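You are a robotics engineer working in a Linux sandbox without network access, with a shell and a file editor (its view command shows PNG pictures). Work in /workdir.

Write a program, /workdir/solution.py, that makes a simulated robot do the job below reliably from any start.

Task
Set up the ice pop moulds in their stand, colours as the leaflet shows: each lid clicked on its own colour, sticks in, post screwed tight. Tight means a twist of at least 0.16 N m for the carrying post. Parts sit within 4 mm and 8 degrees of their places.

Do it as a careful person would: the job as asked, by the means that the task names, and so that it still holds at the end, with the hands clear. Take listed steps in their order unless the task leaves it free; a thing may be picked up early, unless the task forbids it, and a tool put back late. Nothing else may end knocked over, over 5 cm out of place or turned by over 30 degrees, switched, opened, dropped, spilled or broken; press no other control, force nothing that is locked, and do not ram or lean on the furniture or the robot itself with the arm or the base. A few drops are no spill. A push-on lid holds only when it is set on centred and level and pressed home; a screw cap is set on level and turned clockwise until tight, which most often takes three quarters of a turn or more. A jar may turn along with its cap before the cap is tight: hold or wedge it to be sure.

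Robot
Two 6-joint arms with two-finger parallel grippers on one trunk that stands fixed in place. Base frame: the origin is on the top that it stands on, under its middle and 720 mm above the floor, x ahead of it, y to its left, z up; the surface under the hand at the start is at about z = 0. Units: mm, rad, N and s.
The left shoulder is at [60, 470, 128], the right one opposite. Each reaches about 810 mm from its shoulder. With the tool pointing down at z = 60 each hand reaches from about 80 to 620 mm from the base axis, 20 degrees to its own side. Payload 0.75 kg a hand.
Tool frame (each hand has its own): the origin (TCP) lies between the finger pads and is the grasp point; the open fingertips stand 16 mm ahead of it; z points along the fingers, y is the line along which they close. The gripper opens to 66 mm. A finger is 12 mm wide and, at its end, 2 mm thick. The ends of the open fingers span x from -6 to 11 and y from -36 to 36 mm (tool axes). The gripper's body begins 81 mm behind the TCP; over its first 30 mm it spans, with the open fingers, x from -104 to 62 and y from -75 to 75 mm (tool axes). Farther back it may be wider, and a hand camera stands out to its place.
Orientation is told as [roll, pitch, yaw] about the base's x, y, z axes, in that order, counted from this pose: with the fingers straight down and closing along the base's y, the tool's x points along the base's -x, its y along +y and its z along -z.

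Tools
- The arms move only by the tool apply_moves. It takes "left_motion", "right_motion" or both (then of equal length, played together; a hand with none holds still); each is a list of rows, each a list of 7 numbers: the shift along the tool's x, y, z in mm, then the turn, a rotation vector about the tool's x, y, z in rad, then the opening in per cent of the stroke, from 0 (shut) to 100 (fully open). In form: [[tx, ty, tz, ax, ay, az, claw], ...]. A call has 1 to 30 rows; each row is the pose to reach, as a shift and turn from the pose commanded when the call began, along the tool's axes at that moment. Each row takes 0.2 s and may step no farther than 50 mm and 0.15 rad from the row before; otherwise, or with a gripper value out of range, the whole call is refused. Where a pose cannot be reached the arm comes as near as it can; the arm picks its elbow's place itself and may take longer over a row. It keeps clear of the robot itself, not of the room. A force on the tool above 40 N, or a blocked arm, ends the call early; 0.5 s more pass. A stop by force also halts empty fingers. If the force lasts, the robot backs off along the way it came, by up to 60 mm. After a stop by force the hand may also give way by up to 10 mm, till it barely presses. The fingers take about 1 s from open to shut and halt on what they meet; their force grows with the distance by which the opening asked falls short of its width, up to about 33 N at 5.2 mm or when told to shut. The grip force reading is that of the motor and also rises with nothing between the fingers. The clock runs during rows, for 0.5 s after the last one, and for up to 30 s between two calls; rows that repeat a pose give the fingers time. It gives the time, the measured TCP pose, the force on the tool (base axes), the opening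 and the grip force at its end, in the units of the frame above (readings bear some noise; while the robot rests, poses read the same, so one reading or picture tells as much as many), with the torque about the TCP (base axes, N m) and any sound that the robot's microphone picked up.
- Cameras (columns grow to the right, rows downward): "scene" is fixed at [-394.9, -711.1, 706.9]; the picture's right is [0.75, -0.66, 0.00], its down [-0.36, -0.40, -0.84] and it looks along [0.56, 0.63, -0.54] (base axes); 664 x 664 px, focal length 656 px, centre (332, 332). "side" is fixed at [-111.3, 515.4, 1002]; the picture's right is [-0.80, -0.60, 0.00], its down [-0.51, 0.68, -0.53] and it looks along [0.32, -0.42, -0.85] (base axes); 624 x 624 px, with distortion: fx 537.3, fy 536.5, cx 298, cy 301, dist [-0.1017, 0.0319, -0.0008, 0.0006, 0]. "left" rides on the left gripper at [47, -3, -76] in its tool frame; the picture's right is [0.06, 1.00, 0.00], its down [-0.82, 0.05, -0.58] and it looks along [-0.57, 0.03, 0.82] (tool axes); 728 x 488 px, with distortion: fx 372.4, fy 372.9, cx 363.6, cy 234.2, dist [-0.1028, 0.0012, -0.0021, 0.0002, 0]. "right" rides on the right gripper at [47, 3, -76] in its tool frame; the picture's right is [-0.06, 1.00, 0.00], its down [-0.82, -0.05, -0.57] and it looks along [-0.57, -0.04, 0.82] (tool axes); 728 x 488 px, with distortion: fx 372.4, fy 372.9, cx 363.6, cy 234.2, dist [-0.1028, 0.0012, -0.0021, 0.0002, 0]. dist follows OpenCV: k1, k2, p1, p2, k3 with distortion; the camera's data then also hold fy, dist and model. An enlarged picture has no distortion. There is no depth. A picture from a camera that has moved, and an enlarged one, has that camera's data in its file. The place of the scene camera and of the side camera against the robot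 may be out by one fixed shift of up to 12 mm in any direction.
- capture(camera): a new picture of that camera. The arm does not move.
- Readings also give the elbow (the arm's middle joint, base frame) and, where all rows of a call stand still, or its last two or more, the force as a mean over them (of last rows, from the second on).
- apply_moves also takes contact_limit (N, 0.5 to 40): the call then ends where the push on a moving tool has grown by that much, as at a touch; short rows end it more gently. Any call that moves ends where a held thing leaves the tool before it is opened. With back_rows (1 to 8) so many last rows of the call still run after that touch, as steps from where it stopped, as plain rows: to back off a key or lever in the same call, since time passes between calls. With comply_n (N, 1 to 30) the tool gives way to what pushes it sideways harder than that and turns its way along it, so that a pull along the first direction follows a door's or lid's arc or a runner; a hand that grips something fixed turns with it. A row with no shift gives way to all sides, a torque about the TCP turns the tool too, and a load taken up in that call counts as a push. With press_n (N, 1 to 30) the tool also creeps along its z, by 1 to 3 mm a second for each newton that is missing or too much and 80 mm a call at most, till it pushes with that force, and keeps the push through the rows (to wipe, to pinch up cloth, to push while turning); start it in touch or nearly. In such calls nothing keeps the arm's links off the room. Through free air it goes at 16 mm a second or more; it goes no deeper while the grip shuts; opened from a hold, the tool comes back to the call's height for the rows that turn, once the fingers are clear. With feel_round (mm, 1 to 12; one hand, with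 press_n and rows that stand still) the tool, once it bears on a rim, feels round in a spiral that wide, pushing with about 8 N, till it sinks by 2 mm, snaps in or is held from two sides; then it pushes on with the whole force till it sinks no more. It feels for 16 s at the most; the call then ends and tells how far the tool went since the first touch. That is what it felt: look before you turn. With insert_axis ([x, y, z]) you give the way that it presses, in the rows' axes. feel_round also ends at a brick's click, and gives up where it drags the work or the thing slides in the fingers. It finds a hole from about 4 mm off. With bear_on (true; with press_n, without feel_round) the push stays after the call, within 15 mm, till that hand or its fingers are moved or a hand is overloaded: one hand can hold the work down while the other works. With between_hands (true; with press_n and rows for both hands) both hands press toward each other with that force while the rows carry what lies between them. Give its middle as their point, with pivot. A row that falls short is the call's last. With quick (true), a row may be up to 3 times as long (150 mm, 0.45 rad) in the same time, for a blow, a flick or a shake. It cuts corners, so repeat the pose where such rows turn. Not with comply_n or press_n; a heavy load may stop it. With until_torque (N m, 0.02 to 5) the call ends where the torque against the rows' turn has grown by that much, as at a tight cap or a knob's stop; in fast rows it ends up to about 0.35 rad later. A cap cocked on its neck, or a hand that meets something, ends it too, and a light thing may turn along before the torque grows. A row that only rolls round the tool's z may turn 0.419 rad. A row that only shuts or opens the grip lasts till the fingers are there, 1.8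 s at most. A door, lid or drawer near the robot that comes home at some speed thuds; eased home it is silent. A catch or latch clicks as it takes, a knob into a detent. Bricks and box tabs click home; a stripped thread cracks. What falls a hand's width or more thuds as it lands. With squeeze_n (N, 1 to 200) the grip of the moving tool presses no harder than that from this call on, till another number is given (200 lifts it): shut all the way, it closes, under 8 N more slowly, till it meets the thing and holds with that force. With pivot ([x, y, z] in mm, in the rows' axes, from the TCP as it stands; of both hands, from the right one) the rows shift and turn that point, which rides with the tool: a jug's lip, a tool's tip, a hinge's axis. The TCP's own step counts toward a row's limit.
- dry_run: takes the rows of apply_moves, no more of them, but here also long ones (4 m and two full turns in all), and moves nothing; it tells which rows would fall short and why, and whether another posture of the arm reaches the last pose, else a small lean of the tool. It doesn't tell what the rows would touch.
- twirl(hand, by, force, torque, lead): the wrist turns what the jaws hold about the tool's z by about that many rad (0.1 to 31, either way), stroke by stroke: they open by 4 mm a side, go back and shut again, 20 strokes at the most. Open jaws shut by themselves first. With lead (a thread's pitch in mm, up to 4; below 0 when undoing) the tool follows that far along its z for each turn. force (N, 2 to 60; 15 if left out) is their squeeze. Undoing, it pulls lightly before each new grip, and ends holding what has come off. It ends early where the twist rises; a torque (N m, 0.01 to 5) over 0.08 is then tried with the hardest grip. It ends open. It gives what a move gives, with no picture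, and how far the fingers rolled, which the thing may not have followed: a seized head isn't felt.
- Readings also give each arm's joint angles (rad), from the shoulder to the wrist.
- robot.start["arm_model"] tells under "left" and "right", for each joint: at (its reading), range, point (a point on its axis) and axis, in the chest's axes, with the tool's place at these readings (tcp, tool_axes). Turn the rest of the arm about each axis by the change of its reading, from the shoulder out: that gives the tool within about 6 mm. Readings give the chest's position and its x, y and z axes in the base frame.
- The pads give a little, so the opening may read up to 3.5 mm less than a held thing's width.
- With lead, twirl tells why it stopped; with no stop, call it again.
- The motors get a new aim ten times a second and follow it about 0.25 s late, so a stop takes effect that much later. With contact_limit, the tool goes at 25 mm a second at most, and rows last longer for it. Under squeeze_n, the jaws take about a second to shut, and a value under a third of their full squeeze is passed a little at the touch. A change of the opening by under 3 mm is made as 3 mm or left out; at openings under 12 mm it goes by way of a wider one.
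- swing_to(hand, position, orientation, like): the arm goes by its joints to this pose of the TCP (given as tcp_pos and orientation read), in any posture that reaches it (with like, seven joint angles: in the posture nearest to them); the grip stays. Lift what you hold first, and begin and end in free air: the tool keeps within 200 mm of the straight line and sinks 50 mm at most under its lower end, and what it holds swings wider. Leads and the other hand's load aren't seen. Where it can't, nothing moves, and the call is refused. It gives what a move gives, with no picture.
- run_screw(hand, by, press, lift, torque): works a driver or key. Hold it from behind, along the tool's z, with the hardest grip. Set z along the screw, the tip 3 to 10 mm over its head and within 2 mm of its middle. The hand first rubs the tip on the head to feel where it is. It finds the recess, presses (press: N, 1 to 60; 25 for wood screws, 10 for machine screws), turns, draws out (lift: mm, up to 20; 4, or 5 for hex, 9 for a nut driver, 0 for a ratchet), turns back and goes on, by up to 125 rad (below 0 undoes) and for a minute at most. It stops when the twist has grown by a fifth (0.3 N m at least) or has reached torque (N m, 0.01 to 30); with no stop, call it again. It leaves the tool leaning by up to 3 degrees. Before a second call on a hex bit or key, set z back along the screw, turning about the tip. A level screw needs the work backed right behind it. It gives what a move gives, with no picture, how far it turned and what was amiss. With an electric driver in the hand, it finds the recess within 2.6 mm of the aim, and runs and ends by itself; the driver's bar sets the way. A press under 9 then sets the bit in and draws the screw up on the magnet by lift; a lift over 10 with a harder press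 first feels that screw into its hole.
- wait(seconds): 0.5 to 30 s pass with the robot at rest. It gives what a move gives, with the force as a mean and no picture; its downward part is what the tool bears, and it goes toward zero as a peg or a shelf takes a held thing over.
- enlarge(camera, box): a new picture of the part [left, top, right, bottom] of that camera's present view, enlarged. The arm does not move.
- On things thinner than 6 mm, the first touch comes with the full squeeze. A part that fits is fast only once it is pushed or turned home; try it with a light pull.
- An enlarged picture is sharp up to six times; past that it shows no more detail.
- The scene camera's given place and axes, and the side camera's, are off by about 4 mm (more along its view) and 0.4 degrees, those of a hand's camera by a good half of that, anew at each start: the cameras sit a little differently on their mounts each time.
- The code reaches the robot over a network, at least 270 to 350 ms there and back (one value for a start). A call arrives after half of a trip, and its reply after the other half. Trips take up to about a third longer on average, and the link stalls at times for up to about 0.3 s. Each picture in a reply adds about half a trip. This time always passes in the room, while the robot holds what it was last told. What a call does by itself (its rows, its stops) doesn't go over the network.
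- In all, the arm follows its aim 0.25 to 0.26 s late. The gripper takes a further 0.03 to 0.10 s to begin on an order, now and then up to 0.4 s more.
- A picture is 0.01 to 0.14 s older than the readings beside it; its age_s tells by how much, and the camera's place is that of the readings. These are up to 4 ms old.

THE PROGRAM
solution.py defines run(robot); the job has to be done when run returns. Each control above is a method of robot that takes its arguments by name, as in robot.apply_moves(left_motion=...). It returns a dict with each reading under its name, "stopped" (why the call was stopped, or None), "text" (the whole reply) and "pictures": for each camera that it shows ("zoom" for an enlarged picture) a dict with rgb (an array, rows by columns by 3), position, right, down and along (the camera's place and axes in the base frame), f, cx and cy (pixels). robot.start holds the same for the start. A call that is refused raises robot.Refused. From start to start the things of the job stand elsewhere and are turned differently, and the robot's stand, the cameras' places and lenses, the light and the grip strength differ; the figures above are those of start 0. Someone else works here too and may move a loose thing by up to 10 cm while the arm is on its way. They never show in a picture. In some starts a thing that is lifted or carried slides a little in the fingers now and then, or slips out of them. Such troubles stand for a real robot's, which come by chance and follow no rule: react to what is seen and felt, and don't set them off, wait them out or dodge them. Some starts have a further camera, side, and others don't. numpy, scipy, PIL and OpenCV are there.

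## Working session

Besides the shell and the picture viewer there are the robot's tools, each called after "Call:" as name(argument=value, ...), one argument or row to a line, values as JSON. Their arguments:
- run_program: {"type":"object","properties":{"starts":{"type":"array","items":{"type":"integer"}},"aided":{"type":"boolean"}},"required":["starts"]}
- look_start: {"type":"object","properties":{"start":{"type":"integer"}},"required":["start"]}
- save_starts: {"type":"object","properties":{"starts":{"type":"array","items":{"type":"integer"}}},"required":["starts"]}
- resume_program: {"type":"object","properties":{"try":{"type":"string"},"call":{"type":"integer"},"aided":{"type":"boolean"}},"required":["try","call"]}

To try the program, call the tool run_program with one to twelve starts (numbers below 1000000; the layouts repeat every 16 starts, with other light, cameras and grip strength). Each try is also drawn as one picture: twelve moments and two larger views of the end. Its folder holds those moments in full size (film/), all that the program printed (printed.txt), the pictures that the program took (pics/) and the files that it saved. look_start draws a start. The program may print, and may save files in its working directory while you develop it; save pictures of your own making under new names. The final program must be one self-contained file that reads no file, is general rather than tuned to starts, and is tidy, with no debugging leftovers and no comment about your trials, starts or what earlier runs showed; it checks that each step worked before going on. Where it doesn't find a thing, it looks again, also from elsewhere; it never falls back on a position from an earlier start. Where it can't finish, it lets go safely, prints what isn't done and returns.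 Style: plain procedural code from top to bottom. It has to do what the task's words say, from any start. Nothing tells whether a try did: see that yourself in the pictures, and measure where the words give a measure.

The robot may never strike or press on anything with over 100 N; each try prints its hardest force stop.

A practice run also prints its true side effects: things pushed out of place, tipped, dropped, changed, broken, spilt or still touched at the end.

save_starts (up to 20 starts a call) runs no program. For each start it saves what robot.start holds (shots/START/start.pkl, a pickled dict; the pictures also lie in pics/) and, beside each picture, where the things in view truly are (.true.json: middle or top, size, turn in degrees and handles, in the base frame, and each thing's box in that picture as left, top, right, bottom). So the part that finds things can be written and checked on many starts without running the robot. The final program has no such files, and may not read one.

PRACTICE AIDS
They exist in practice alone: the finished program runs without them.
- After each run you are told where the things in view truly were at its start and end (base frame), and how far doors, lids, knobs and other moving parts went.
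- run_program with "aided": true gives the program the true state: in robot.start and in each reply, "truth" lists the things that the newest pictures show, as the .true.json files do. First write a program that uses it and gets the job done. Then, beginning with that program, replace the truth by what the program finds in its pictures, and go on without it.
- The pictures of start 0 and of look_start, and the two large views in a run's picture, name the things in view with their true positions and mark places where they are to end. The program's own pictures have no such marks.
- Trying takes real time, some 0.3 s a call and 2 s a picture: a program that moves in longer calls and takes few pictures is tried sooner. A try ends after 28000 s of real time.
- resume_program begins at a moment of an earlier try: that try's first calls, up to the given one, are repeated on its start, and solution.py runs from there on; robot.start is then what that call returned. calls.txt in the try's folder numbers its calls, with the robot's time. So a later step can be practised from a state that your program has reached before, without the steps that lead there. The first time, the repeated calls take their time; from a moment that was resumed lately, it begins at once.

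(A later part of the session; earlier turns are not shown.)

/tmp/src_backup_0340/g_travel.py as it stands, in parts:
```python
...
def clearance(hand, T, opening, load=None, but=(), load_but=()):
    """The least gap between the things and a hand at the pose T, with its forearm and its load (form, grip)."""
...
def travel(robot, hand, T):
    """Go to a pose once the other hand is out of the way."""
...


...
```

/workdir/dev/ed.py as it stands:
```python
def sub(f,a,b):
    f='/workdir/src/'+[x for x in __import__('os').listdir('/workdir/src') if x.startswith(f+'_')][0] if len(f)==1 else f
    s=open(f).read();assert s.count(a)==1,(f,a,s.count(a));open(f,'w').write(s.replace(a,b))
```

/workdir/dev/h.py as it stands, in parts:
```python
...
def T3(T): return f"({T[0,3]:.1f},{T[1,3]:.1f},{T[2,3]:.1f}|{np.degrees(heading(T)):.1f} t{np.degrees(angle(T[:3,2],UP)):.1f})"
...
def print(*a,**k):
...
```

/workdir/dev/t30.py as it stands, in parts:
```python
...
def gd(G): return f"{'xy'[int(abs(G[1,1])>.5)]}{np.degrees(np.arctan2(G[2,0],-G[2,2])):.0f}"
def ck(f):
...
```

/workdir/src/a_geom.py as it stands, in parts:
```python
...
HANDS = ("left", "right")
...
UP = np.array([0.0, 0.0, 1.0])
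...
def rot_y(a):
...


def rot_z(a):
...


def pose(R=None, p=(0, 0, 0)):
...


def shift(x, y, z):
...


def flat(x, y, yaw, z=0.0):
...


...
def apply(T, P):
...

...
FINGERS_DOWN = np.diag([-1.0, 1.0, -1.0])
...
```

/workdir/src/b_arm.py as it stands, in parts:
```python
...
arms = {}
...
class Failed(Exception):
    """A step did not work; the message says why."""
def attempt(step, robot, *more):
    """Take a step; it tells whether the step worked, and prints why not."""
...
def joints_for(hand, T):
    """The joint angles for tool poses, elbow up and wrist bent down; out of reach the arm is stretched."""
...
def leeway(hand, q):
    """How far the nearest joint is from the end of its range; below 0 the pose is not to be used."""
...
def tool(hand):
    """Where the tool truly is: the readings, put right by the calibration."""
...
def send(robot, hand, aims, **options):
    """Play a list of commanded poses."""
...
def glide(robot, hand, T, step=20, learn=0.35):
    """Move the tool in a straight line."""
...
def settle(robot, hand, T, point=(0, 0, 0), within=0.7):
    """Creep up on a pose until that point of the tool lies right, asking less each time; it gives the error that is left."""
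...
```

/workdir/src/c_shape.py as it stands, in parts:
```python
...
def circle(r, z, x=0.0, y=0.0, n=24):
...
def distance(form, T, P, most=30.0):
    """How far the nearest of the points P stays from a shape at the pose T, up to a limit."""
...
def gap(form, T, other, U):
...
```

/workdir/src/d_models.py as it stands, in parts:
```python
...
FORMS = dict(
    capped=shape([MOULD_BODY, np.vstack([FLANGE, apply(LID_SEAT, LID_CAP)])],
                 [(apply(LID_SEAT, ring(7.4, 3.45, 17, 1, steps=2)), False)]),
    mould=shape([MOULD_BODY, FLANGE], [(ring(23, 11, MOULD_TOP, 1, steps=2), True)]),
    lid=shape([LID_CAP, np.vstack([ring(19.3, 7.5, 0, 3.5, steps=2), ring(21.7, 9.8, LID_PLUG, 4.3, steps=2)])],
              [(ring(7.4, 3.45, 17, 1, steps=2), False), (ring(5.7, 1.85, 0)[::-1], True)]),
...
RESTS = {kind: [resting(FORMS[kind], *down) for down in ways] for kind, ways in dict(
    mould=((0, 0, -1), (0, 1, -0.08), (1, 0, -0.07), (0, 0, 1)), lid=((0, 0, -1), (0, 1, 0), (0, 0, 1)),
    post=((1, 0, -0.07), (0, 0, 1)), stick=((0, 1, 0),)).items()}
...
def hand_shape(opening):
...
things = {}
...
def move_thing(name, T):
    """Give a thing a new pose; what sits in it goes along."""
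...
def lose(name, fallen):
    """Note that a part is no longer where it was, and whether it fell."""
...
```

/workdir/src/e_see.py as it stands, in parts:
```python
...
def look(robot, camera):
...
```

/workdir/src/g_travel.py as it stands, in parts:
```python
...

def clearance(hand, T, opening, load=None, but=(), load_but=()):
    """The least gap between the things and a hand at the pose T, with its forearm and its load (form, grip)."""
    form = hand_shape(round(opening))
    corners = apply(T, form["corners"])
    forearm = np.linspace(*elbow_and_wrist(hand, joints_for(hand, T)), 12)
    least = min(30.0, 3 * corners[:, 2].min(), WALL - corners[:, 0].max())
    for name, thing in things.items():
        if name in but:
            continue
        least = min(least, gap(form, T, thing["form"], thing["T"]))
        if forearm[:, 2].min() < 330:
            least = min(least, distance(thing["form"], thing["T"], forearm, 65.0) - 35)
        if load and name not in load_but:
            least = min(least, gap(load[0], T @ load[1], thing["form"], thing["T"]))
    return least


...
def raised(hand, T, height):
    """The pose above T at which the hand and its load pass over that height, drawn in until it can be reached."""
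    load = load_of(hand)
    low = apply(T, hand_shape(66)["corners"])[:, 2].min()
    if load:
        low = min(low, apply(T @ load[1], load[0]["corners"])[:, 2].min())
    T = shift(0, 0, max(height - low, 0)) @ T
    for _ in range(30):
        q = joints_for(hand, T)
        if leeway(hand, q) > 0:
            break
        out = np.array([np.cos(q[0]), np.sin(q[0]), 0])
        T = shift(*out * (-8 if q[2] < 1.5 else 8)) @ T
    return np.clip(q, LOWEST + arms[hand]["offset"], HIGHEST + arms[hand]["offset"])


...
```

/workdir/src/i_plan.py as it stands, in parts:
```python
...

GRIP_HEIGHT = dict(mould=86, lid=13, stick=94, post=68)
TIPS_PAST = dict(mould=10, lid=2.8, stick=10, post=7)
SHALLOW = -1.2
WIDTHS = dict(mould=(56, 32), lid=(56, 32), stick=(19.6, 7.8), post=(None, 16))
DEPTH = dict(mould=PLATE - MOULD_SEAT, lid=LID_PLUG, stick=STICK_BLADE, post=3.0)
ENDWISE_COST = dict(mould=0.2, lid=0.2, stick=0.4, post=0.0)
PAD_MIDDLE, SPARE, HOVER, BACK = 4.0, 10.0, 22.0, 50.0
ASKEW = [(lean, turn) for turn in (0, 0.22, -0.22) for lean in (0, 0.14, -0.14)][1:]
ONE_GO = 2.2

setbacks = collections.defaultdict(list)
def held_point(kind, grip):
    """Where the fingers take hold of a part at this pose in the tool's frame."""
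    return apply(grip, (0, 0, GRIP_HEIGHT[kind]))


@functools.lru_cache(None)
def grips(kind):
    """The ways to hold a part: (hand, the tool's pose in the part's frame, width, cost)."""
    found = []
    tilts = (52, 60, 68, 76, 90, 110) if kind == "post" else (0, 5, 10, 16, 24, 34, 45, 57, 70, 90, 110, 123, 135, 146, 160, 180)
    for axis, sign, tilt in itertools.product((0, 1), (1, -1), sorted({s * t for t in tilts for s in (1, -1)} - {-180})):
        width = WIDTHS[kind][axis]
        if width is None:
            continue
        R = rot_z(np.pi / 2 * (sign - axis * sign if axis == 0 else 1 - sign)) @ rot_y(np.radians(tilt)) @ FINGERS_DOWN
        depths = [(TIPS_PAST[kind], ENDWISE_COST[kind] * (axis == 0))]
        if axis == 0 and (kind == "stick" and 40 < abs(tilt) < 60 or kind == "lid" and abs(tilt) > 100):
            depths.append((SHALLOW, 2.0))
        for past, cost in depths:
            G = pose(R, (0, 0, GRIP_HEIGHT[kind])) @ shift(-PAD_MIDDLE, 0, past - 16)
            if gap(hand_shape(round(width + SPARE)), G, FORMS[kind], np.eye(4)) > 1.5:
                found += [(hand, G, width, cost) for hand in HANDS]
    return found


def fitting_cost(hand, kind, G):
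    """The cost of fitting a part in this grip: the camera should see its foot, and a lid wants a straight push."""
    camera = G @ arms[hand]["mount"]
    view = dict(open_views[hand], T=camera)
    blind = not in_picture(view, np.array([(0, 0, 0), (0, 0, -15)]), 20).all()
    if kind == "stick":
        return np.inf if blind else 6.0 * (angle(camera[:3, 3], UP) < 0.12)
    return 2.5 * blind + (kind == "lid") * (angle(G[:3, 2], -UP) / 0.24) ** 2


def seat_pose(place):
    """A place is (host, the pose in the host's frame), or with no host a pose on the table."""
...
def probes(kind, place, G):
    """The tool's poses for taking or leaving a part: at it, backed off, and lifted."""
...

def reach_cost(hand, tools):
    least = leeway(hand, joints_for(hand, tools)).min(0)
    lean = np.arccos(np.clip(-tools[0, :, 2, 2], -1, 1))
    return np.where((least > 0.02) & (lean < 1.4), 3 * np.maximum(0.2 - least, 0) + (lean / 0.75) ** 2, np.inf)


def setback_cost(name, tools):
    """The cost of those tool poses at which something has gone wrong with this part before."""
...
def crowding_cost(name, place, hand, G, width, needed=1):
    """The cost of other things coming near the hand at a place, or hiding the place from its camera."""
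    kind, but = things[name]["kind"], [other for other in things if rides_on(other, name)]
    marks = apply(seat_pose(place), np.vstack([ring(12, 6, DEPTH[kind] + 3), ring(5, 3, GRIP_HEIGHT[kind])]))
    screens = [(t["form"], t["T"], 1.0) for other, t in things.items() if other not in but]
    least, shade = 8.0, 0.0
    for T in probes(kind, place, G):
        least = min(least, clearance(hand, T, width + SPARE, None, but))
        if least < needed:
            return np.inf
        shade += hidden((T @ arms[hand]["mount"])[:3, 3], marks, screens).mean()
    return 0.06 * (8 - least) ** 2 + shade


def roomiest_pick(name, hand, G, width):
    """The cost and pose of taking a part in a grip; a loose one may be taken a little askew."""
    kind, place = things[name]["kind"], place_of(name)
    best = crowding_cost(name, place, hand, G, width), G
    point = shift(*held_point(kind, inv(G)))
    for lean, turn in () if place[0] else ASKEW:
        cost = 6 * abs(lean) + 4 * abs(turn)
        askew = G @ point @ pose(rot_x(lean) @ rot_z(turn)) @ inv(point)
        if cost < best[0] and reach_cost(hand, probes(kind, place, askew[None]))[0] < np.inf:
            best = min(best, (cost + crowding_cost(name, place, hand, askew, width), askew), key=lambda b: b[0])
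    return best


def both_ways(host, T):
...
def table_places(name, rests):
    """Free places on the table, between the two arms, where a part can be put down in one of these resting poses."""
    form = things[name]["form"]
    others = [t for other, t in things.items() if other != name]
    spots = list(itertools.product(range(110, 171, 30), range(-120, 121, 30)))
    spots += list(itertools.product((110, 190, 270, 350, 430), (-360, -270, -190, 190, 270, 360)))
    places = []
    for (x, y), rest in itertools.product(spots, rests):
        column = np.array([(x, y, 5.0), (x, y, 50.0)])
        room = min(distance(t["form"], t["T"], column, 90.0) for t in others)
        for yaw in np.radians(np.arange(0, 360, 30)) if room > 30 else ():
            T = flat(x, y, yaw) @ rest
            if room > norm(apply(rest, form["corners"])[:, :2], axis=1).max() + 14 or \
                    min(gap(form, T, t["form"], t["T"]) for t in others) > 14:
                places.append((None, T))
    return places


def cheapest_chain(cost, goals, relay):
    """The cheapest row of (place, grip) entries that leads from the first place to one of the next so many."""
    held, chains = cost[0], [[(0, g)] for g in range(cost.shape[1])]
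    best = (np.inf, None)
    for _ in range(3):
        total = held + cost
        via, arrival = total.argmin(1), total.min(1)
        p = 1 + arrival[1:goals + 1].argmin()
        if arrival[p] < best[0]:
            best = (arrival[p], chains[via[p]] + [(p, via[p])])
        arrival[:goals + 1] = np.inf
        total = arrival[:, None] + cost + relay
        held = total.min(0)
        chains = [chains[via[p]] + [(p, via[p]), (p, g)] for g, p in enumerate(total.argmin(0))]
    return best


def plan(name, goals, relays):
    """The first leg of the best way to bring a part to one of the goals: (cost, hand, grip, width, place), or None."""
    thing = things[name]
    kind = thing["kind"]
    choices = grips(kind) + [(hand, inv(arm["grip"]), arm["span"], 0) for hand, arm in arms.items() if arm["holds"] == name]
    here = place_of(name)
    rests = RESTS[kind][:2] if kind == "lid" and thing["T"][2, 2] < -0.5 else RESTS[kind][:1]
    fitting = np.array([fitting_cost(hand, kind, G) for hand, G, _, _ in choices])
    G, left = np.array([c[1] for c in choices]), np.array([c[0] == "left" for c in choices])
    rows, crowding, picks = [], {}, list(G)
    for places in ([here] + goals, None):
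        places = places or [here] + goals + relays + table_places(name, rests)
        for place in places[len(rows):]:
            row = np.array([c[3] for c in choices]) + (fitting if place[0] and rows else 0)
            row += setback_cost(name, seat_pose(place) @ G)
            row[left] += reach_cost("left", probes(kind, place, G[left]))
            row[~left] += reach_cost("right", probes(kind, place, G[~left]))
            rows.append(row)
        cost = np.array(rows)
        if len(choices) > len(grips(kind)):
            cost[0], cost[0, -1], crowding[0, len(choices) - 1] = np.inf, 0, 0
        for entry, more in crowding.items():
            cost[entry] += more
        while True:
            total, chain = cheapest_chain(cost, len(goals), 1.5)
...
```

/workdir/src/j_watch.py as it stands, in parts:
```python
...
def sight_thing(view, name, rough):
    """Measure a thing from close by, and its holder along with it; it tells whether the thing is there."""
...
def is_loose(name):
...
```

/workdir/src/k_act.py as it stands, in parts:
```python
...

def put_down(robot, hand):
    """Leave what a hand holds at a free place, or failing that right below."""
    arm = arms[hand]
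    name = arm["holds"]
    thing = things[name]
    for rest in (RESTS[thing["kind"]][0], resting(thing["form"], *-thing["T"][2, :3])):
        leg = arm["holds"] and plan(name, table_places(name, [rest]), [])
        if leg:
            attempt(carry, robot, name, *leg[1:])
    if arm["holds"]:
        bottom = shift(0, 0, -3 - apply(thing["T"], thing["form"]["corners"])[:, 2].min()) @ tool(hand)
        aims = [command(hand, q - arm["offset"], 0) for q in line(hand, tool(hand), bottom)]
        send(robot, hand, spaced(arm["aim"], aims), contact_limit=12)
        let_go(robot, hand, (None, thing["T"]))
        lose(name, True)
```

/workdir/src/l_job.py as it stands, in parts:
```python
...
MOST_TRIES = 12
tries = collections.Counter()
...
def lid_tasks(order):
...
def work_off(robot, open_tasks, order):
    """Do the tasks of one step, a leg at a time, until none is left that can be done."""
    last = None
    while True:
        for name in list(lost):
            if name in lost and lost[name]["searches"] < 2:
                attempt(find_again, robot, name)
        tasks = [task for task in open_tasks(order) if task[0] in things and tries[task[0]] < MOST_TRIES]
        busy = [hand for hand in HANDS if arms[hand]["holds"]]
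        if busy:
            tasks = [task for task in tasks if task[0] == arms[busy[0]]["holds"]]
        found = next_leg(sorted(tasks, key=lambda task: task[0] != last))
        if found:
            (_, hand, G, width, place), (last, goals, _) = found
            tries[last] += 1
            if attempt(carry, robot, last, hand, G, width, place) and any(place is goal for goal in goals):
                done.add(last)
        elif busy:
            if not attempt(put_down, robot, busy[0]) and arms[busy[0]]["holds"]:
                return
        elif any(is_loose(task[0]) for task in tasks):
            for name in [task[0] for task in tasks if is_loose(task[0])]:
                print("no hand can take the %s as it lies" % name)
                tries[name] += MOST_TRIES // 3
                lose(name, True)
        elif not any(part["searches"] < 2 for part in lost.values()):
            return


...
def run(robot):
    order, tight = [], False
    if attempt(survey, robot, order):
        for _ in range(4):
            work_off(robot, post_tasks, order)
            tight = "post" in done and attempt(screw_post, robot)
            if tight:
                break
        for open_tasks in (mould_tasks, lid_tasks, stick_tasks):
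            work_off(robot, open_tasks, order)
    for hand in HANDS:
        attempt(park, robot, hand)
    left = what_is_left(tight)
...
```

```bash
cd /workdir && cat > dev/t31.py <<'EOF'
exec(open('/workdir/dev/t30.py').read())
order=ck('043_start50/ck0531')
real=cheapest_chain;log=[]
def cheapest_chain(cost,goals,relay):
    o=real(cost,goals,relay);log.append((o,cost));return o
t=time.time();task=[t for t in lid_tasks(order) if t[0]=='yellow lid'][0]
print(plan(*task),time.time()-t,len(log))
ch=grips('lid')
for o,c in log[:3]+log[-4:]: print(o[0],o[1] and [(int(p),ch[g][0],gd(ch[g][1])) for p,g in o[1]])
c=log[-1][1];print([(ch[g][0],gd(ch[g][1]),c[0,g].round(1)) for g in np.flatnonzero(c[0]<np.inf)]);print([(ch[g][0],gd(ch[g][1]),c[1,g].round(1)) for g in np.flatnonzero(c[1]<np.inf)])
EOF
python dev/t31.py
```

```text
None 120.39799046516418 6238
inf None
8.709535951895154 [(0, 'right', 'x-123'), (7, 'right', 'x-123'), (7, 'left', 'x-45'), (3, 'left', 'x-45'), (3, 'right', 'y0'), (1, 'right', 'y0')]
8.902294886252138 [(0, 'right', 'x160'), (10, 'right', 'x160'), (10, 'left', 'x-45'), (3, 'left', 'x-45'), (3, 'right', 'y0'), (1, 'right', 'y0')]
39.83188416877633 [(0, 'right', 'x160'), (301, 'right', 'x160'), (301, 'right', 'x146'), (7, 'right', 'x146'), (7, 'right', 'x-70'), (2, 'right', 'x-70')]
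39.83188416877633 [(0, 'right', 'x160'), (301, 'right', 'x160'), (301, 'right', 'x146'), (7, 'right', 'x146'), (7, 'left', 'x70'), (2, 'left', 'x70')]
39.83188416877633 [(0, 'right', 'x160'), (301, 'right', 'x160'), (301, 'right', 'x146'), (7, 'right', 'x146'), (7, 'right', 'x70'), (2, 'right', 'x70')]
inf None
[('right', 'x-160', np.float64(1.2)), ('right', 'x-160', np.float64(2.3)), ('right', 'x-160', np.float64(0.4)), ('right', 'x-160', np.float64(2.2)), ('right', 'x-146', np.float64(0.8)), ('right', 'x-146', np.float64(2.7)), ('right', 'x160', np.float64(1.1)), ('right', 'x160', np.float64(2.2)), ('right', 'x180', np.float64(0.2)), ('right', 'x180', np.float64(2.0)), ('right', 'y-160', np.float64(0.2)), ('right', 'y-146', np.float64(0.6)), ('right', 'y-135', np.float64(1.1)), ('right', 'y-123', np.float64(1.8)), ('right', 'y-110', np.float64(2.7)), ('right', 'y110', np.float64(2.7)), ('right', 'y123', np.float64(1.8)), ('right', 'y135', np.float64(1.1)), ('right', 'y146', np.float64(0.6)), ('right', 'y160', np.float64(0.2)), ('right', 'y180', np.float64(0.0)), ('right', 'y-160', np.float64(0.2)), ('right', 'y-146', np.float64(0.6)), ('right', 'y-135', np.float64(1.1)), ('right', 'y-123', np.float64(1.8)), ('right', 'y-110', np.float64(2.7)), ('right', 'y110', np.float64(2.7)), ('right', 'y123', np.float64(1.8)), ('right', 'y135', np.float64(1.1)), ('right', 'y146', np.float64(0.6)), ('right', 'y160', np.float64(0.2)), ('right', 'y180', np.float64(0.0))]
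[('right', 'x-10', np.float64(1.4)), ('right', 'x-5', np.float64(0.8)), ('right', 'x0', np.float64(0.7)), ('left', 'x34', np.float64(6.9)), ('right', 'x34', np.float64(6.9)), ('left', 'x45', np.float64(12.0)), ('right', 'x45', np.float64(12.0)), ('left', 'x57', np.float64(19.1)), ('right', 'x57', np.float64(19.1)), ('left', 'x70', np.float64(28.7)), ('right', 'x70', np.float64(28.7)), ('left', 'x-70', np.float64(28.7)), ('right', 'x-70', np.float64(28.7)), ('left', 'x-57', np.float64(19.1)), ('right', 'x-57', np.float64(19.1)), ('left', 'x-45', np.float64(12.0)), ('right', 'x-45', np.float64(12.0)), ('left', 'x-34', np.float64(6.9)), ('right', 'x-34', np.float64(6.9)), ('left', 'x-10', np.float64(3.6)), ('right', 'x-10', np.float64(3.6)), ('left', 'x-5', np.float64(1.4)), ('right', 'x-5', np.float64(0.9)), ('right', 'x0', np.float64(0.7)), ('right', 'x5', np.float64(0.8)), ('right', 'x10', np.float64(1.6)), ('right', 'y-70', np.float64(28.6)), ('right', 'y-57', np.float64(19.0)), ('right', 'y-45', np.float64(11.9)), ('right', 'y-34', np.float64(6.8)), ('right', 'y-24', np.float64(3.9)), ('right', 'y-16', np.float64(2.0)), ('right', 'y-10', np.float64(1.1)), ('right', 'y-5', np.float64(0.6)), ('right', 'y0', np.float64(0.5)), ('left', 'y5', np.float64(0.6)), ('right', 'y5', np.float64(0.8)), ('left', 'y10', np.float64(1.1)), ('left', 'y16', np.float64(3.9)), ('left', 'y34', np.float64(6.7)), ('left', 'y45', np.float64(11.8)), ('left', 'y57', np.float64(18.9)), ('left', 'y70', np.float64(28.5)), ('left', 'y-70', np.float64(28.5)), ('left', 'y-57', np.float64(18.9)), ('left', 'y-45', np.float64(11.8)), ('left', 'y-34', np.float64(6.7)), ('left', 'y-24', np.float64(3.9)), ('left', 'y-16', np.float64(2.0)), ('left', 'y-10', np.float64(1.1)), ('left', 'y-5', np.float64(0.7)),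 ('right', 'y-5', np.float64(0.6)), ('right', 'y0', np.float64(0.5)), ('right', 'y5', np.float64(0.6)), ('right', 'y10', np.float64(1.1)), ('right', 'y16', np.float64(2.0)), ('right', 'y24', np.float64(3.9)), ('right', 'y34', np.float64(6.8)), ('right', 'y45', np.float64(11.9)), ('right', 'y57', np.float64(19.0)), ('right', 'y70', np.float64(28.6))]
```

```bash
cd /workdir && cat > dev/t32.py <<'EOF'
exec(open('/workdir/dev/t30.py').read())
order=ck('043_start50/ck0531')
print({n:T3(t['T']) for n,t in things.items() if t['host'] is None})
name='yellow lid';kind='lid'
ch=[c for c in grips(kind) if c[3]<1 and gd(c[1]) in('x-146','x146','x135','x-135','x45','x-45','x57','x-57')];G=np.array([c[1] for c in ch]);left=np.array([c[0]=='left' for c in ch])
P=table_places(name,[RESTS[kind][1]])
why=collections.Counter();both=collections.defaultdict(set)
for p in P:
    r=np.zeros(len(G));r[left]=reach_cost('left',probes(kind,p,G[left]));r[~left]=reach_cost('right',probes(kind,p,G[~left]))
    ok={gd(G[g]) for g in np.flatnonzero(r<np.inf) if crowding_cost(name,p,*ch[g][:3])<np.inf}
    reach={gd(G[g]) for g in np.flatnonzero(r<np.inf)}
    for tag,s in(('reach',reach),('ok',ok)):
        for a in s:
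            for b in s:
                if len(a.strip('x-'))==3 and len(b.strip('x-'))==2: both[tag,a,b].add(tuple(int(v) for v in (p[1]@shift(0,0,8.5))[:2,3].round()))
for k in sorted(both): print(k,len(both[k]),sorted(both[k])[:12] if k[0]=='ok' else '')
EOF
time python dev/t32.py
```

```text
{'robot': '(0.0,0.0,0.0|0.0 t0.0)', 'stand': '(280.3,69.0,-0.9|89.9 t0.0)', 'leaflet': '(484.9,155.2,0.0|0.7 t0.0)', 'block': '(87.7,-188.4,0.0|-78.5 t0.0)', 'tray': '(295.3,358.8,0.0|-90.3 t0.0)', 'orange lid': '(163.2,-352.4,0.1|111.3 t0.3)', 'orange mould': '(368.9,127.9,6.1|-130.1 t86.0)', 'yellow lid': '(352.1,-230.6,19.3|141.9 t179.9)', 'purple lid': '(60.1,-37.1,18.0|58.2 t178.8)'}
('ok', 'x-135', 'x-45') 14 [(110, 90), (110, 270), (190, 270), (270, -360), (270, -270), (270, -190), (350, -360), (350, -270), (350, -190), (430, -360), (430, -270), (430, -190)]
('ok', 'x-135', 'x-57') 15 [(110, 90), (110, 270), (190, 270), (270, -360), (270, -270), (270, -190), (350, -360), (350, -270), (350, -190), (430, -360), (430, -270), (430, -190)]
('ok', 'x-135', 'x45') 14 [(110, 90), (110, 270), (190, 270), (270, -360), (270, -270), (270, -190), (350, -360), (350, -270), (350, -190), (430, -360), (430, -270), (430, -190)]
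('ok', 'x-135', 'x57') 18 [(110, 60), (110, 90), (110, 120), (110, 190), (110, 270), (190, 270), (270, -360), (270, -270), (270, -190), (350, -360), (350, -270), (350, -190)]
('ok', 'x-146', 'x-45') 11 [(110, 270), (270, -360), (270, -270), (350, -360), (350, -270), (350, -190), (430, -360), (430, -270), (430, -190), (430, 270), (430, 360)]
('ok', 'x-146', 'x-57') 13 [(110, 270), (190, 270), (270, -360), (270, -270), (350, -360), (350, -270), (350, -190), (430, -360), (430, -270), (430, -190), (430, 190), (430, 270)]
('ok', 'x-146', 'x45') 14 [(110, 90), (110, 270), (190, 270), (270, -360), (270, -270), (270, -190), (350, -360), (350, -270), (350, -190), (430, -360), (430, -270), (430, -190)]
('ok', 'x-146', 'x57') 18 [(110, 60), (110, 90), (110, 120), (110, 190), (110, 270), (190, 270), (270, -360), (270, -270), (270, -190), (350, -360), (350, -270), (350, -190)]
('ok', 'x135', 'x-45') 8 [(270, -360), (270, -270), (350, -360), (350, -270), (350, -190), (430, -360), (430, -270), (430, 360)]
('ok', 'x135', 'x-57') 13 [(110, 270), (190, 270), (270, -360), (270, -270), (350, -360), (350, -270), (350, -190), (430, -360), (430, -270), (430, -190), (430, 190), (430, 270)]
('ok', 'x135', 'x45') 14 [(110, 90), (110, 270), (190, 270), (270, -360), (270, -270), (270, -190), (350, -360), (350, -270), (350, -190), (430, -360), (430, -270), (430, -190)]
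('ok', 'x135', 'x57') 18 [(110, 60), (110, 90), (110, 120), (110, 190), (110, 270), (190, 270), (270, -360), (270, -270), (270, -190), (350, -360), (350, -270), (350, -190)]
('reach', 'x-135', 'x-45') 40 
('reach', 'x-135', 'x-57') 40 
('reach', 'x-135', 'x45') 40 
('reach', 'x-135', 'x57') 40 
('reach', 'x-146', 'x-45') 40 
('reach', 'x-146', 'x-57') 40 
('reach', 'x-146', 'x45') 40 
('reach', 'x-146', 'x57') 40 
('reach', 'x135', 'x-45') 40 
('reach', 'x135', 'x-57') 40 
('reach', 'x135', 'x45') 40 
('reach', 'x135', 'x57') 40 
('reach', 'x146', 'x-45') 40 
('reach', 'x146', 'x-57') 40 
('reach', 'x146', 'x45') 40 
('reach', 'x146', 'x57') 40 
real	0m31.472s
user	0m29.086s
sys	0m0.176s
```

```bash
cd /workdir && cat > /tmp/e1.py <<'EOF'
exec(open('/workdir/dev/ed.py').read())
sub('i','''GRIP_HEIGHT = dict(mould=86, lid=13, stick=94, post=68)
TIPS_PAST = dict(mould=10, lid=2.8, stick=10, post=7)
SHALLOW = -1.2
WIDTHS = dict(mould=(56, 32), lid=(56, 32), stick=(19.6, 7.8), post=(None, 16))
''','''# A hold is (height on the part, widths along its x and y, how far the fingertips pass it); the first is the one for fitting.
HOLDS = dict(mould=((86, (56, 32), 10), (45, (47.6, 23), 7), (14, (45, 20), 6)), lid=((13, (56, 32), 2.8),),
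             stick=((94, (19.6, 7.8), 10), (74, (19.6, None), 10), (20, (10.9, None), 8)),
             post=((68, (None, 16), 7), (20, (None, 16), 7), (111, (None, 30), 7)))
GRIP_HEIGHT = {kind: holds[0][0] for kind, holds in HOLDS.items()}
TILTS = (0, 5, 10, 16, 24, 34, 45, 57, 70, 90, 110, 123, 135, 146, 160, 180)
POST_TILTS = (52, 60, 68, 76, 90, 110)
''')
sub('i','''    return apply(grip, (0, 0, GRIP_HEIGHT[kind]))
''','''    return apply(grip, (0, 0, apply(inv(grip), (PAD_MIDDLE, 0, 16 - HOLDS[kind][0][2]))[2]))


def shallow_depth(kind, tilt):
    """How far the fingertips can pass the hold of a flat stick or an upturned lid before they meet the table."""
    lean = np.radians(abs(dict(stick=90, lid=180).get(kind, np.inf) - abs(tilt)).real) if kind in ("stick", "lid") else np.inf
    return (3.4 - 6 * np.sin(lean)) / np.cos(lean) if lean < 0.9 else np.inf
''')
s=open('/workdir/src/i_plan.py').read()
a=s.index('def shallow_depth');b=s.index('def fitting_cost')
s=s[:a]+'''@functools.lru_cache(None)
def grips(kind):
    """The ways to hold a part: (hand, the tool's pose in the part's frame, width, cost).

    A flat stick and an upturned lid need a shallower grip that keeps the fingertips off the table.
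    """
    found = []
    tilts = sorted({sign * tilt for tilt in (POST_TILTS if kind == "post" else TILTS) for sign in (1, -1)} - {-180})
    for (height, widths, past), axis, sign, tilt in itertools.product(HOLDS[kind], (0, 1), (1, -1), tilts):
        spare = height != GRIP_HEIGHT[kind]
        if widths[axis] is None or spare and abs(tilt) not in (70, 90, 110, 135, 180):
            continue
        R = rot_z(np.pi / 2 * (sign if axis == 0 else 1 - sign)) @ rot_y(np.radians(tilt)) @ FINGERS_DOWN
        cost = ENDWISE_COST[kind] * (axis == 0) + 2.0 * spare
        depths = [(past, cost)]
        lean = np.radians(abs(abs(tilt) - (90 if kind == "stick" else 180)))
        if axis == 0 and kind in ("stick", "lid") and 0.1 * (kind == "lid") <= lean < 0.9:
            depths.append(((3.4 - 6 * np.sin(lean)) / np.cos(lean), cost + 1.6))
        for depth, cost in depths:
            G = pose(R, (0, 0, height)) @ shift(-PAD_MIDDLE, 0, depth - 16)
            if gap(hand_shape(round(widths[axis] + SPARE)), G, FORMS[kind], np.eye(4)) > 1.5:
                found += [(hand, G, widths[axis], cost) for hand in HANDS]
    return found


'''+s[b:]
open('/workdir/src/i_plan.py','w').write(s)
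EOF
grep -n "R = rot_z(np.pi / 2" src/i_plan.py; python - <<'EOF'
for axis in (0,1):
    for sign in (1,-1): print(axis,sign,(sign - axis * sign if axis == 0 else 1 - sign))
EOF
python /tmp/e1.py; cat > /tmp/e2.py <<'EOF'
exec(open('/workdir/dev/ed.py').read())
sub('i','''    camera = G @ arms[hand]["mount"]
''','''    if abs(apply(G, held_point(kind, inv(G)))[2] - GRIP_HEIGHT[kind]) > 12:
        return np.inf
    camera = G @ arms[hand]["mount"]
''')
sub('i','''    least = leeway(hand, joints_for(hand, tools)).min(0)
    lean = np.arccos(np.clip(-tools[0, :, 2, 2], -1, 1))
    return np.where((least > 0.02) & (lean < 1.4), 3 * np.maximum(0.2 - least, 0) + (lean / 0.75) ** 2, np.inf)
''','''    """The cost of the arm's posture at the probes of several grips; it is endless where the hand would be in the table."""
    least = leeway(hand, joints_for(hand, tools)).min(0)
    lean = np.arccos(np.clip(-tools[0, :, 2, 2], -1, 1))
    lowest = (tools[0, :, 2, :3] @ hand_shape(30)["corners"].T).min(1) + tools[0, :, 2, 3] - floor
    return np.where((least > 0.02) & (lean < 1.4) & (lowest > -1), 3 * np.maximum(0.2 - least, 0) + (lean / 0.75) ** 2, np.inf)
''')
sub('i','def reach_cost(hand, tools):','''def floor_under(kind, place):
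    """The table's height as a part that lies on it shows it."""
    lowest = apply(seat_pose(place), FORMS[kind]["corners"])[:, 2].min()
    return lowest if lowest < 5 else 0.0


def reach_cost(hand, kind, place, G):''')
sub('i','''    """The cost of the arm's posture at the probes of several grips; it is endless where the hand would be in the table."""
''','''    """The cost of the arm's posture for each of the grips G at a place; it is endless where the hand would be in the table."""
    tools = probes(kind, place, G)
''')
sub('i','+ tools[0, :, 2, 3] - floor\n','+ tools[0, :, 2, 3] - floor_under(kind, place)\n')
sub('i','reach_cost(hand, probes(kind, place, askew[None]))','reach_cost(hand, kind, place, askew[None])')
sub('i','reach_cost("left", probes(kind, place, G[left]))','reach_cost("left", kind, place, G[left])')
sub('i','reach_cost("right", probes(kind, place, G[~left]))','reach_cost("right", kind, place, G[~left])')
sub('i','clearance(hand, T, width + SPARE, None, but))','clearance(hand, T, width + SPARE, None, but, floor_under(kind, place)))')
sub('g','def clearance(hand, T, opening, load=None, but=(), load_but=()):','def clearance(hand, T, opening, load=None, but=(), floor=0.0):')
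sub('g','3 * corners[:, 2].min(),','3 * (corners[:, 2].min() - floor),')
sub('g','if load and name not in load_but:','if load:')
sub('i','''    rests = RESTS[kind][:2] if kind == "lid" and thing["T"][2, 2] < -0.5 else RESTS[kind][:1]
''','''    rests = RESTS[kind][:1] if thing["T"][2, 2] > 0.9 else RESTS[kind][:3 if kind == "mould" else 2 + (kind == "lid")]
''')
sub('i','''        for yaw in np.radians(np.arange(0, 360, 30)) if room > 30 else ():
            T = flat(x, y, yaw) @ rest
            if room > norm(apply(rest, form["corners"])[:, :2], axis=1).max() + 14 or \\
                    min(gap(form, T, t["form"], t["T"]) for t in others) > 14:
                places.append((None, T))
''','''        for yaw in np.radians(np.arange(0, 360, 30)) if room > (30 if rest is rests[0] else 60) else ():
            T = flat(x, y, yaw) @ rest
            if room > norm(apply(rest, form["corners"])[:, :2], axis=1).max() + 14 or \\
                    min(gap(form, T, t["form"], t["T"]) for t in others) > 14:
                places += [(None, T)] if abs(rest[2, 2]) > 0.9 else both_ways(None, T)
''')
sub('i','    for _ in range(3):\n        total = held + cost','    for _ in range(4):\n        total = held + cost')
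EOF
python /tmp/e2.py; cat > dev/t33.py <<'EOF'
exec(open('/workdir/dev/t30.py').read())
real=cheapest_chain;log=[]
def cheapest_chain(cost,goals,relay):
    o=real(cost,goals,relay);log.append((o,cost.shape));return o
print({k:len(grips(k)) for k in HOLDS})
for f,names in [('043_start47/ck0083',['post']),('043_start47/ck0123',['post']),('043_start47/ck0361',['yellow mould']),('043_start49/ck0305',['red mould']),('043_start50/ck0319',['orange mould']),('043_start50/ck0531',['yellow lid','purple lid']),('043_start52/ck1135',['stick 4','stick 5']),('043_start49/ck1328',['stick 1','stick 4','stick 6'])]:
    order=ck(f)
    for name in names:
        kind=things[name]['kind'];del log[:];t=time.time()
        task=[t for t in globals()[kind+'_tasks'](order) if t[0]==name][0]
        o=plan(*task);ch=grips(kind)
        print(f,name,T3(things[name]['T']),f'{time.time()-t:.0f}s',len(log),log[-1][1],o and (round(o[0],1),[(int(p),ch[g][0],gd(ch[g][1]),round(apply(ch[g][1],held_point(kind,inv(ch[g][1])))[2])) for p,g in log[-1][0][1][1::2]]),flush=True)
EOF
python dev/t33.py
```

```text
30:        R = rot_z(np.pi / 2 * (sign - axis * sign if axis == 0 else 1 - sign)) @ rot_y(np.radians(tilt)) @ FINGERS_DOWN
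0 1 1
0 -1 -1
1 1 0
1 -1 2
{'mould': 352, 'lid': 264, 'stick': 404, 'post': 80}
043_start47/ck0083 post (49.1,71.2,1.7|54.5 t84.8) 1s 11 (139, 80) (np.float64(2.7), [(4, 'right', 'y68', 68)])
043_start47/ck0123 post (349.9,153.0,8.7|-109.8 t86.5) 1s 18 (139, 80) None
043_start47/ck0361 yellow mould (413.6,29.3,7.7|-100.0 t85.7) 3s 16 (867, 352) (np.float64(8.3), [(83, 'left', 'x-90', 14), (2, 'right', 'x45', 86)])
043_start49/ck0305 red mould (364.0,123.6,2.8|-67.8 t85.5) 2s 7 (803, 352) (np.float64(4.0), [(2, 'left', 'x57', 86)])
043_start50/ck0319 orange mould (368.6,128.2,7.7|-130.7 t85.8) 6s 140 (915, 352) (np.float64(10.6), [(369, 'left', 'x-70', 46), (2, 'left', 'x-16', 86)])
043_start50/ck0531 yellow lid (352.1,-230.6,19.3|141.9 t179.9) 17s 617 (1055, 264) (np.float64(14.5), [(744, 'right', 'x-146', 11), (553, 'right', 'x34', 13), (1, 'right', 'y0', 13)])
043_start50/ck0531 purple lid (60.1,-37.1,18.0|58.2 t178.8) 3s 41 (937, 264) None
043_start52/ck1135 stick 4 (179.5,-10.7,3.5|30.1 t90.1) 2s 23 (507, 404) (np.float64(12.2), [(5, 'left', 'x45', 102), (1, 'right', 'x10', 94)])
043_start52/ck1135 stick 5 (28.8,45.0,3.8|-89.0 t90.0) 24s 1119 (457, 404) (np.float64(25.8), [(93, 'left', 'x-90', 74), (5, 'left', 'x45', 102), (1, 'right', 'x10', 94)])
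043_start49/ck1328 stick 1 (355.3,-246.3,3.2|-15.9 t90.2) 29s 1307 (693, 404) (np.float64(19.3), [(75, 'right', 'x-90', 94), (2, 'left', 'x45', 102)])
043_start49/ck1328 stick 4 (369.1,150.6,62.4|113.1 t90.0) 4s 45 (651, 404) None
043_start49/ck1328 stick 6 (135.6,-122.9,2.8|102.8 t90.1) 2s 31 (775, 404) (np.float64(10.9), [(12, 'right', 'x45', 102), (2, 'left', 'y-16', 94)])
```

```bash
cd /workdir && cat >> src/i_plan.py <<'EOF'
def plan_drag(name):
    """The best way to slide a part into the open by its top: (hand, the tool's pose in the part's frame, shift), or None."""
    thing = things[name]
    kind, form, T = thing["kind"], thing["form"], thing["T"]
    others = [t for other, t in things.items() if other != name]
    column = apply(T, (0, 0, dict(mould=50, lid=8, stick=80, post=68)[kind])) + np.arange(60, -1, -1.0)[:, None] * UP
    top = next(p for p in column if distance(form, T, p[None]) < 0.5)
    turns = [rot_z(side) @ rot_y(lean) @ rot_z(yaw) for lean, sides in ((0, 1), (0.3, 8), (0.6, 8))
             for side in np.arange(sides) * np.pi / 4 for yaw in np.arange(8) * np.pi / 4]
    G = inv(T) @ np.array([pose(R @ FINGERS_DOWN, top) for R in turns]) @ shift(-PAD_MIDDLE, 0, -16)

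    def room(way):
        return min(distance(t["form"], t["T"], apply(T, form["skin"]) + way, 70.0) for t in others)

    ways = [way for way in circle(DRAG, 0, n=16) if min(room(share * way) for share in (0.25, 0.5, 0.75)) > min(room(0), 2) - 1.5]
    for way in sorted(ways, key=room, reverse=True)[:5]:
        places = [(None, T), (None, shift(*way) @ T)]
        costs = np.array([sum(reach_cost(hand, kind, place, G) for place in places) + setback_cost(name, T @ G) for hand in HANDS])
        for h, g in zip(*np.unravel_index(costs.argsort(None), costs.shape)):
            if costs[h, g] < np.inf and all(crowding_cost(name, place, HANDS[h], G[g], 2 - SPARE, 3) < np.inf for place in places):
                return HANDS[h], G[g], way


EOF
cat > /tmp/e3.py <<'EOF'
exec(open('/workdir/dev/ed.py').read())
sub('i','ONE_GO = 2.2','ONE_GO, DRAG = 2.2, 60.0')
sub('k','''def put_down(robot, hand):''','''def drag(robot, name):
    """Slide a part that no hand can grip into the open, with the shut fingertips pressed lightly on its top."""
    found = plan_drag(name)
    if not found:
        raise Failed("no hand can get at the %s as it lies" % name)
    hand, G, way = found
    arm, thing = arms[hand], things[name]
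    setbacks[name].append(thing["T"] @ G)
    arm["claw"] = 2.0
    travel(robot, hand, thing["T"] @ G @ shift(0, 0, -BACK))
    if not sight_thing(look(robot, hand), name, True):
        raise Failed("the %s is not where it was" % name)
    settle(robot, hand, shift(0, 0, 6) @ thing["T"] @ G, (PAD_MIDDLE, 0, 16), 1.5)
    aims = [shift(*way * max(k, 0) / 10) @ arm["aim"] for k in range(-7, 11)]
    send(robot, hand, aims, press_n=4, insert_axis=(-arm["aim"][2, :3]).tolist())
    move_thing(name, shift(*way) @ thing["T"])
    glide(robot, hand, shift(0, 0, HOVER) @ tool(hand))


def put_down(robot, hand):''')
sub('l','''            for name in [task[0] for task in tasks if is_loose(task[0])]:
                print("no hand can take the %s as it lies" % name)
                tries[name] += MOST_TRIES // 3
                lose(name, True)
''','''            name = next(task[0] for task in tasks if is_loose(task[0]))
            tries[name] += 2
            attempt(drag, robot, name)
            lose(name, True)
''')
EOF
python /tmp/e3.py; cat > dev/t34.py <<'EOF'
exec(open('/workdir/dev/t30.py').read())
for f,names in [('043_start47/ck0123',['post']),('043_start47/ck0361',['yellow mould']),('043_start50/ck0531',['purple lid']),('043_start52/ck1135',['stick 4','stick 5']),('043_start49/ck1328',['stick 4'])]:
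    order=ck(f)
    for name in names:
        t=time.time();o=plan_drag(name)
        print(f,name,T3(things[name]['T']),f'{time.time()-t:.0f}s',o and (o[0],(things[name]['T']@o[1])[:3,2:].T.round(2),o[2]),flush=True)
EOF
python dev/t34.py; cat dev/exp12.py dev/exp14.py
```

```text
043_start47/ck0123 post (349.9,153.0,8.7|-109.8 t86.5) 2s None
043_start47/ck0361 yellow mould (413.6,29.3,7.7|-100.0 t85.7) 0s ('left', array([[ -0.  ,  -0.3 ,  -0.96],
       [462.74,  21.59,  39.93]]), array([-42.43,  42.43,   0.  ]))
043_start50/ck0531 purple lid (60.1,-37.1,18.0|58.2 t178.8) 0s ('left', array([[ -0.21,   0.21,  -0.96],
       [ 66.35, -37.5 ,  33.27]]), array([55.43, 22.96,  0.  ]))
043_start52/ck1135 stick 4 (179.5,-10.7,3.5|30.1 t90.1) 0s ('left', array([[  0.  ,  -0.  ,  -1.  ],
       [136.59,  61.32,  23.35]]), array([ 0., 60.,  0.]))
043_start52/ck1135 stick 5 (28.8,45.0,3.8|-89.0 t90.0) 0s ('left', array([[ -0.  ,   0.  ,  -1.  ],
       [112.78,  46.44,  23.83]]), array([-42.43,  42.43,   0.  ]))
043_start49/ck1328 stick 4 (369.1,150.6,62.4|113.1 t90.0) 0s ('left', array([[  0.21,  -0.21,  -0.96],
       [296.05, 122.73,  82.49]]), array([ 0., 60.,  0.]))
RESUME='/workdir/runs/025_start17/ck0653.pkl'
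def real_run(robot):
    restore('/workdir/runs/038_start34/ck0427.pkl',robot);STATE['fits']=1
    for name in ('red lid','yellow lid'):
        for rest in RESTS['lid'][2:3]:
            for k in range(3):
                if name not in things: attempt(find_again,robot,name)
                leg=plan(name,table_places(name,[rest]),table_places(name,RESTS['lid'][1:2]))
                D('plan',name,T3(things[name]['T']),leg and (round(leg[0],1),leg[1],gd(leg[2]),T3(seat_pose(leg[4]))))
                if leg and attempt(carry,robot,name,*leg[1:]) and angle(leg[4][1][2,:3],rest[2,:3])<0.1: break
    for name in ('red lid','yellow lid'):
        if name in things:
            for v in look_about(robot,middle_of(name),4): pass
    flush_view();checkpoint('end')
```

```bash
cd /workdir && python dev/show.py 043_start47:112-124,248-252 -c 4 -s 0.62 && python -c "
from PIL import Image;print(Image.open('/workdir/v/a.png').size)"
```

```text
(1804, 606)
```

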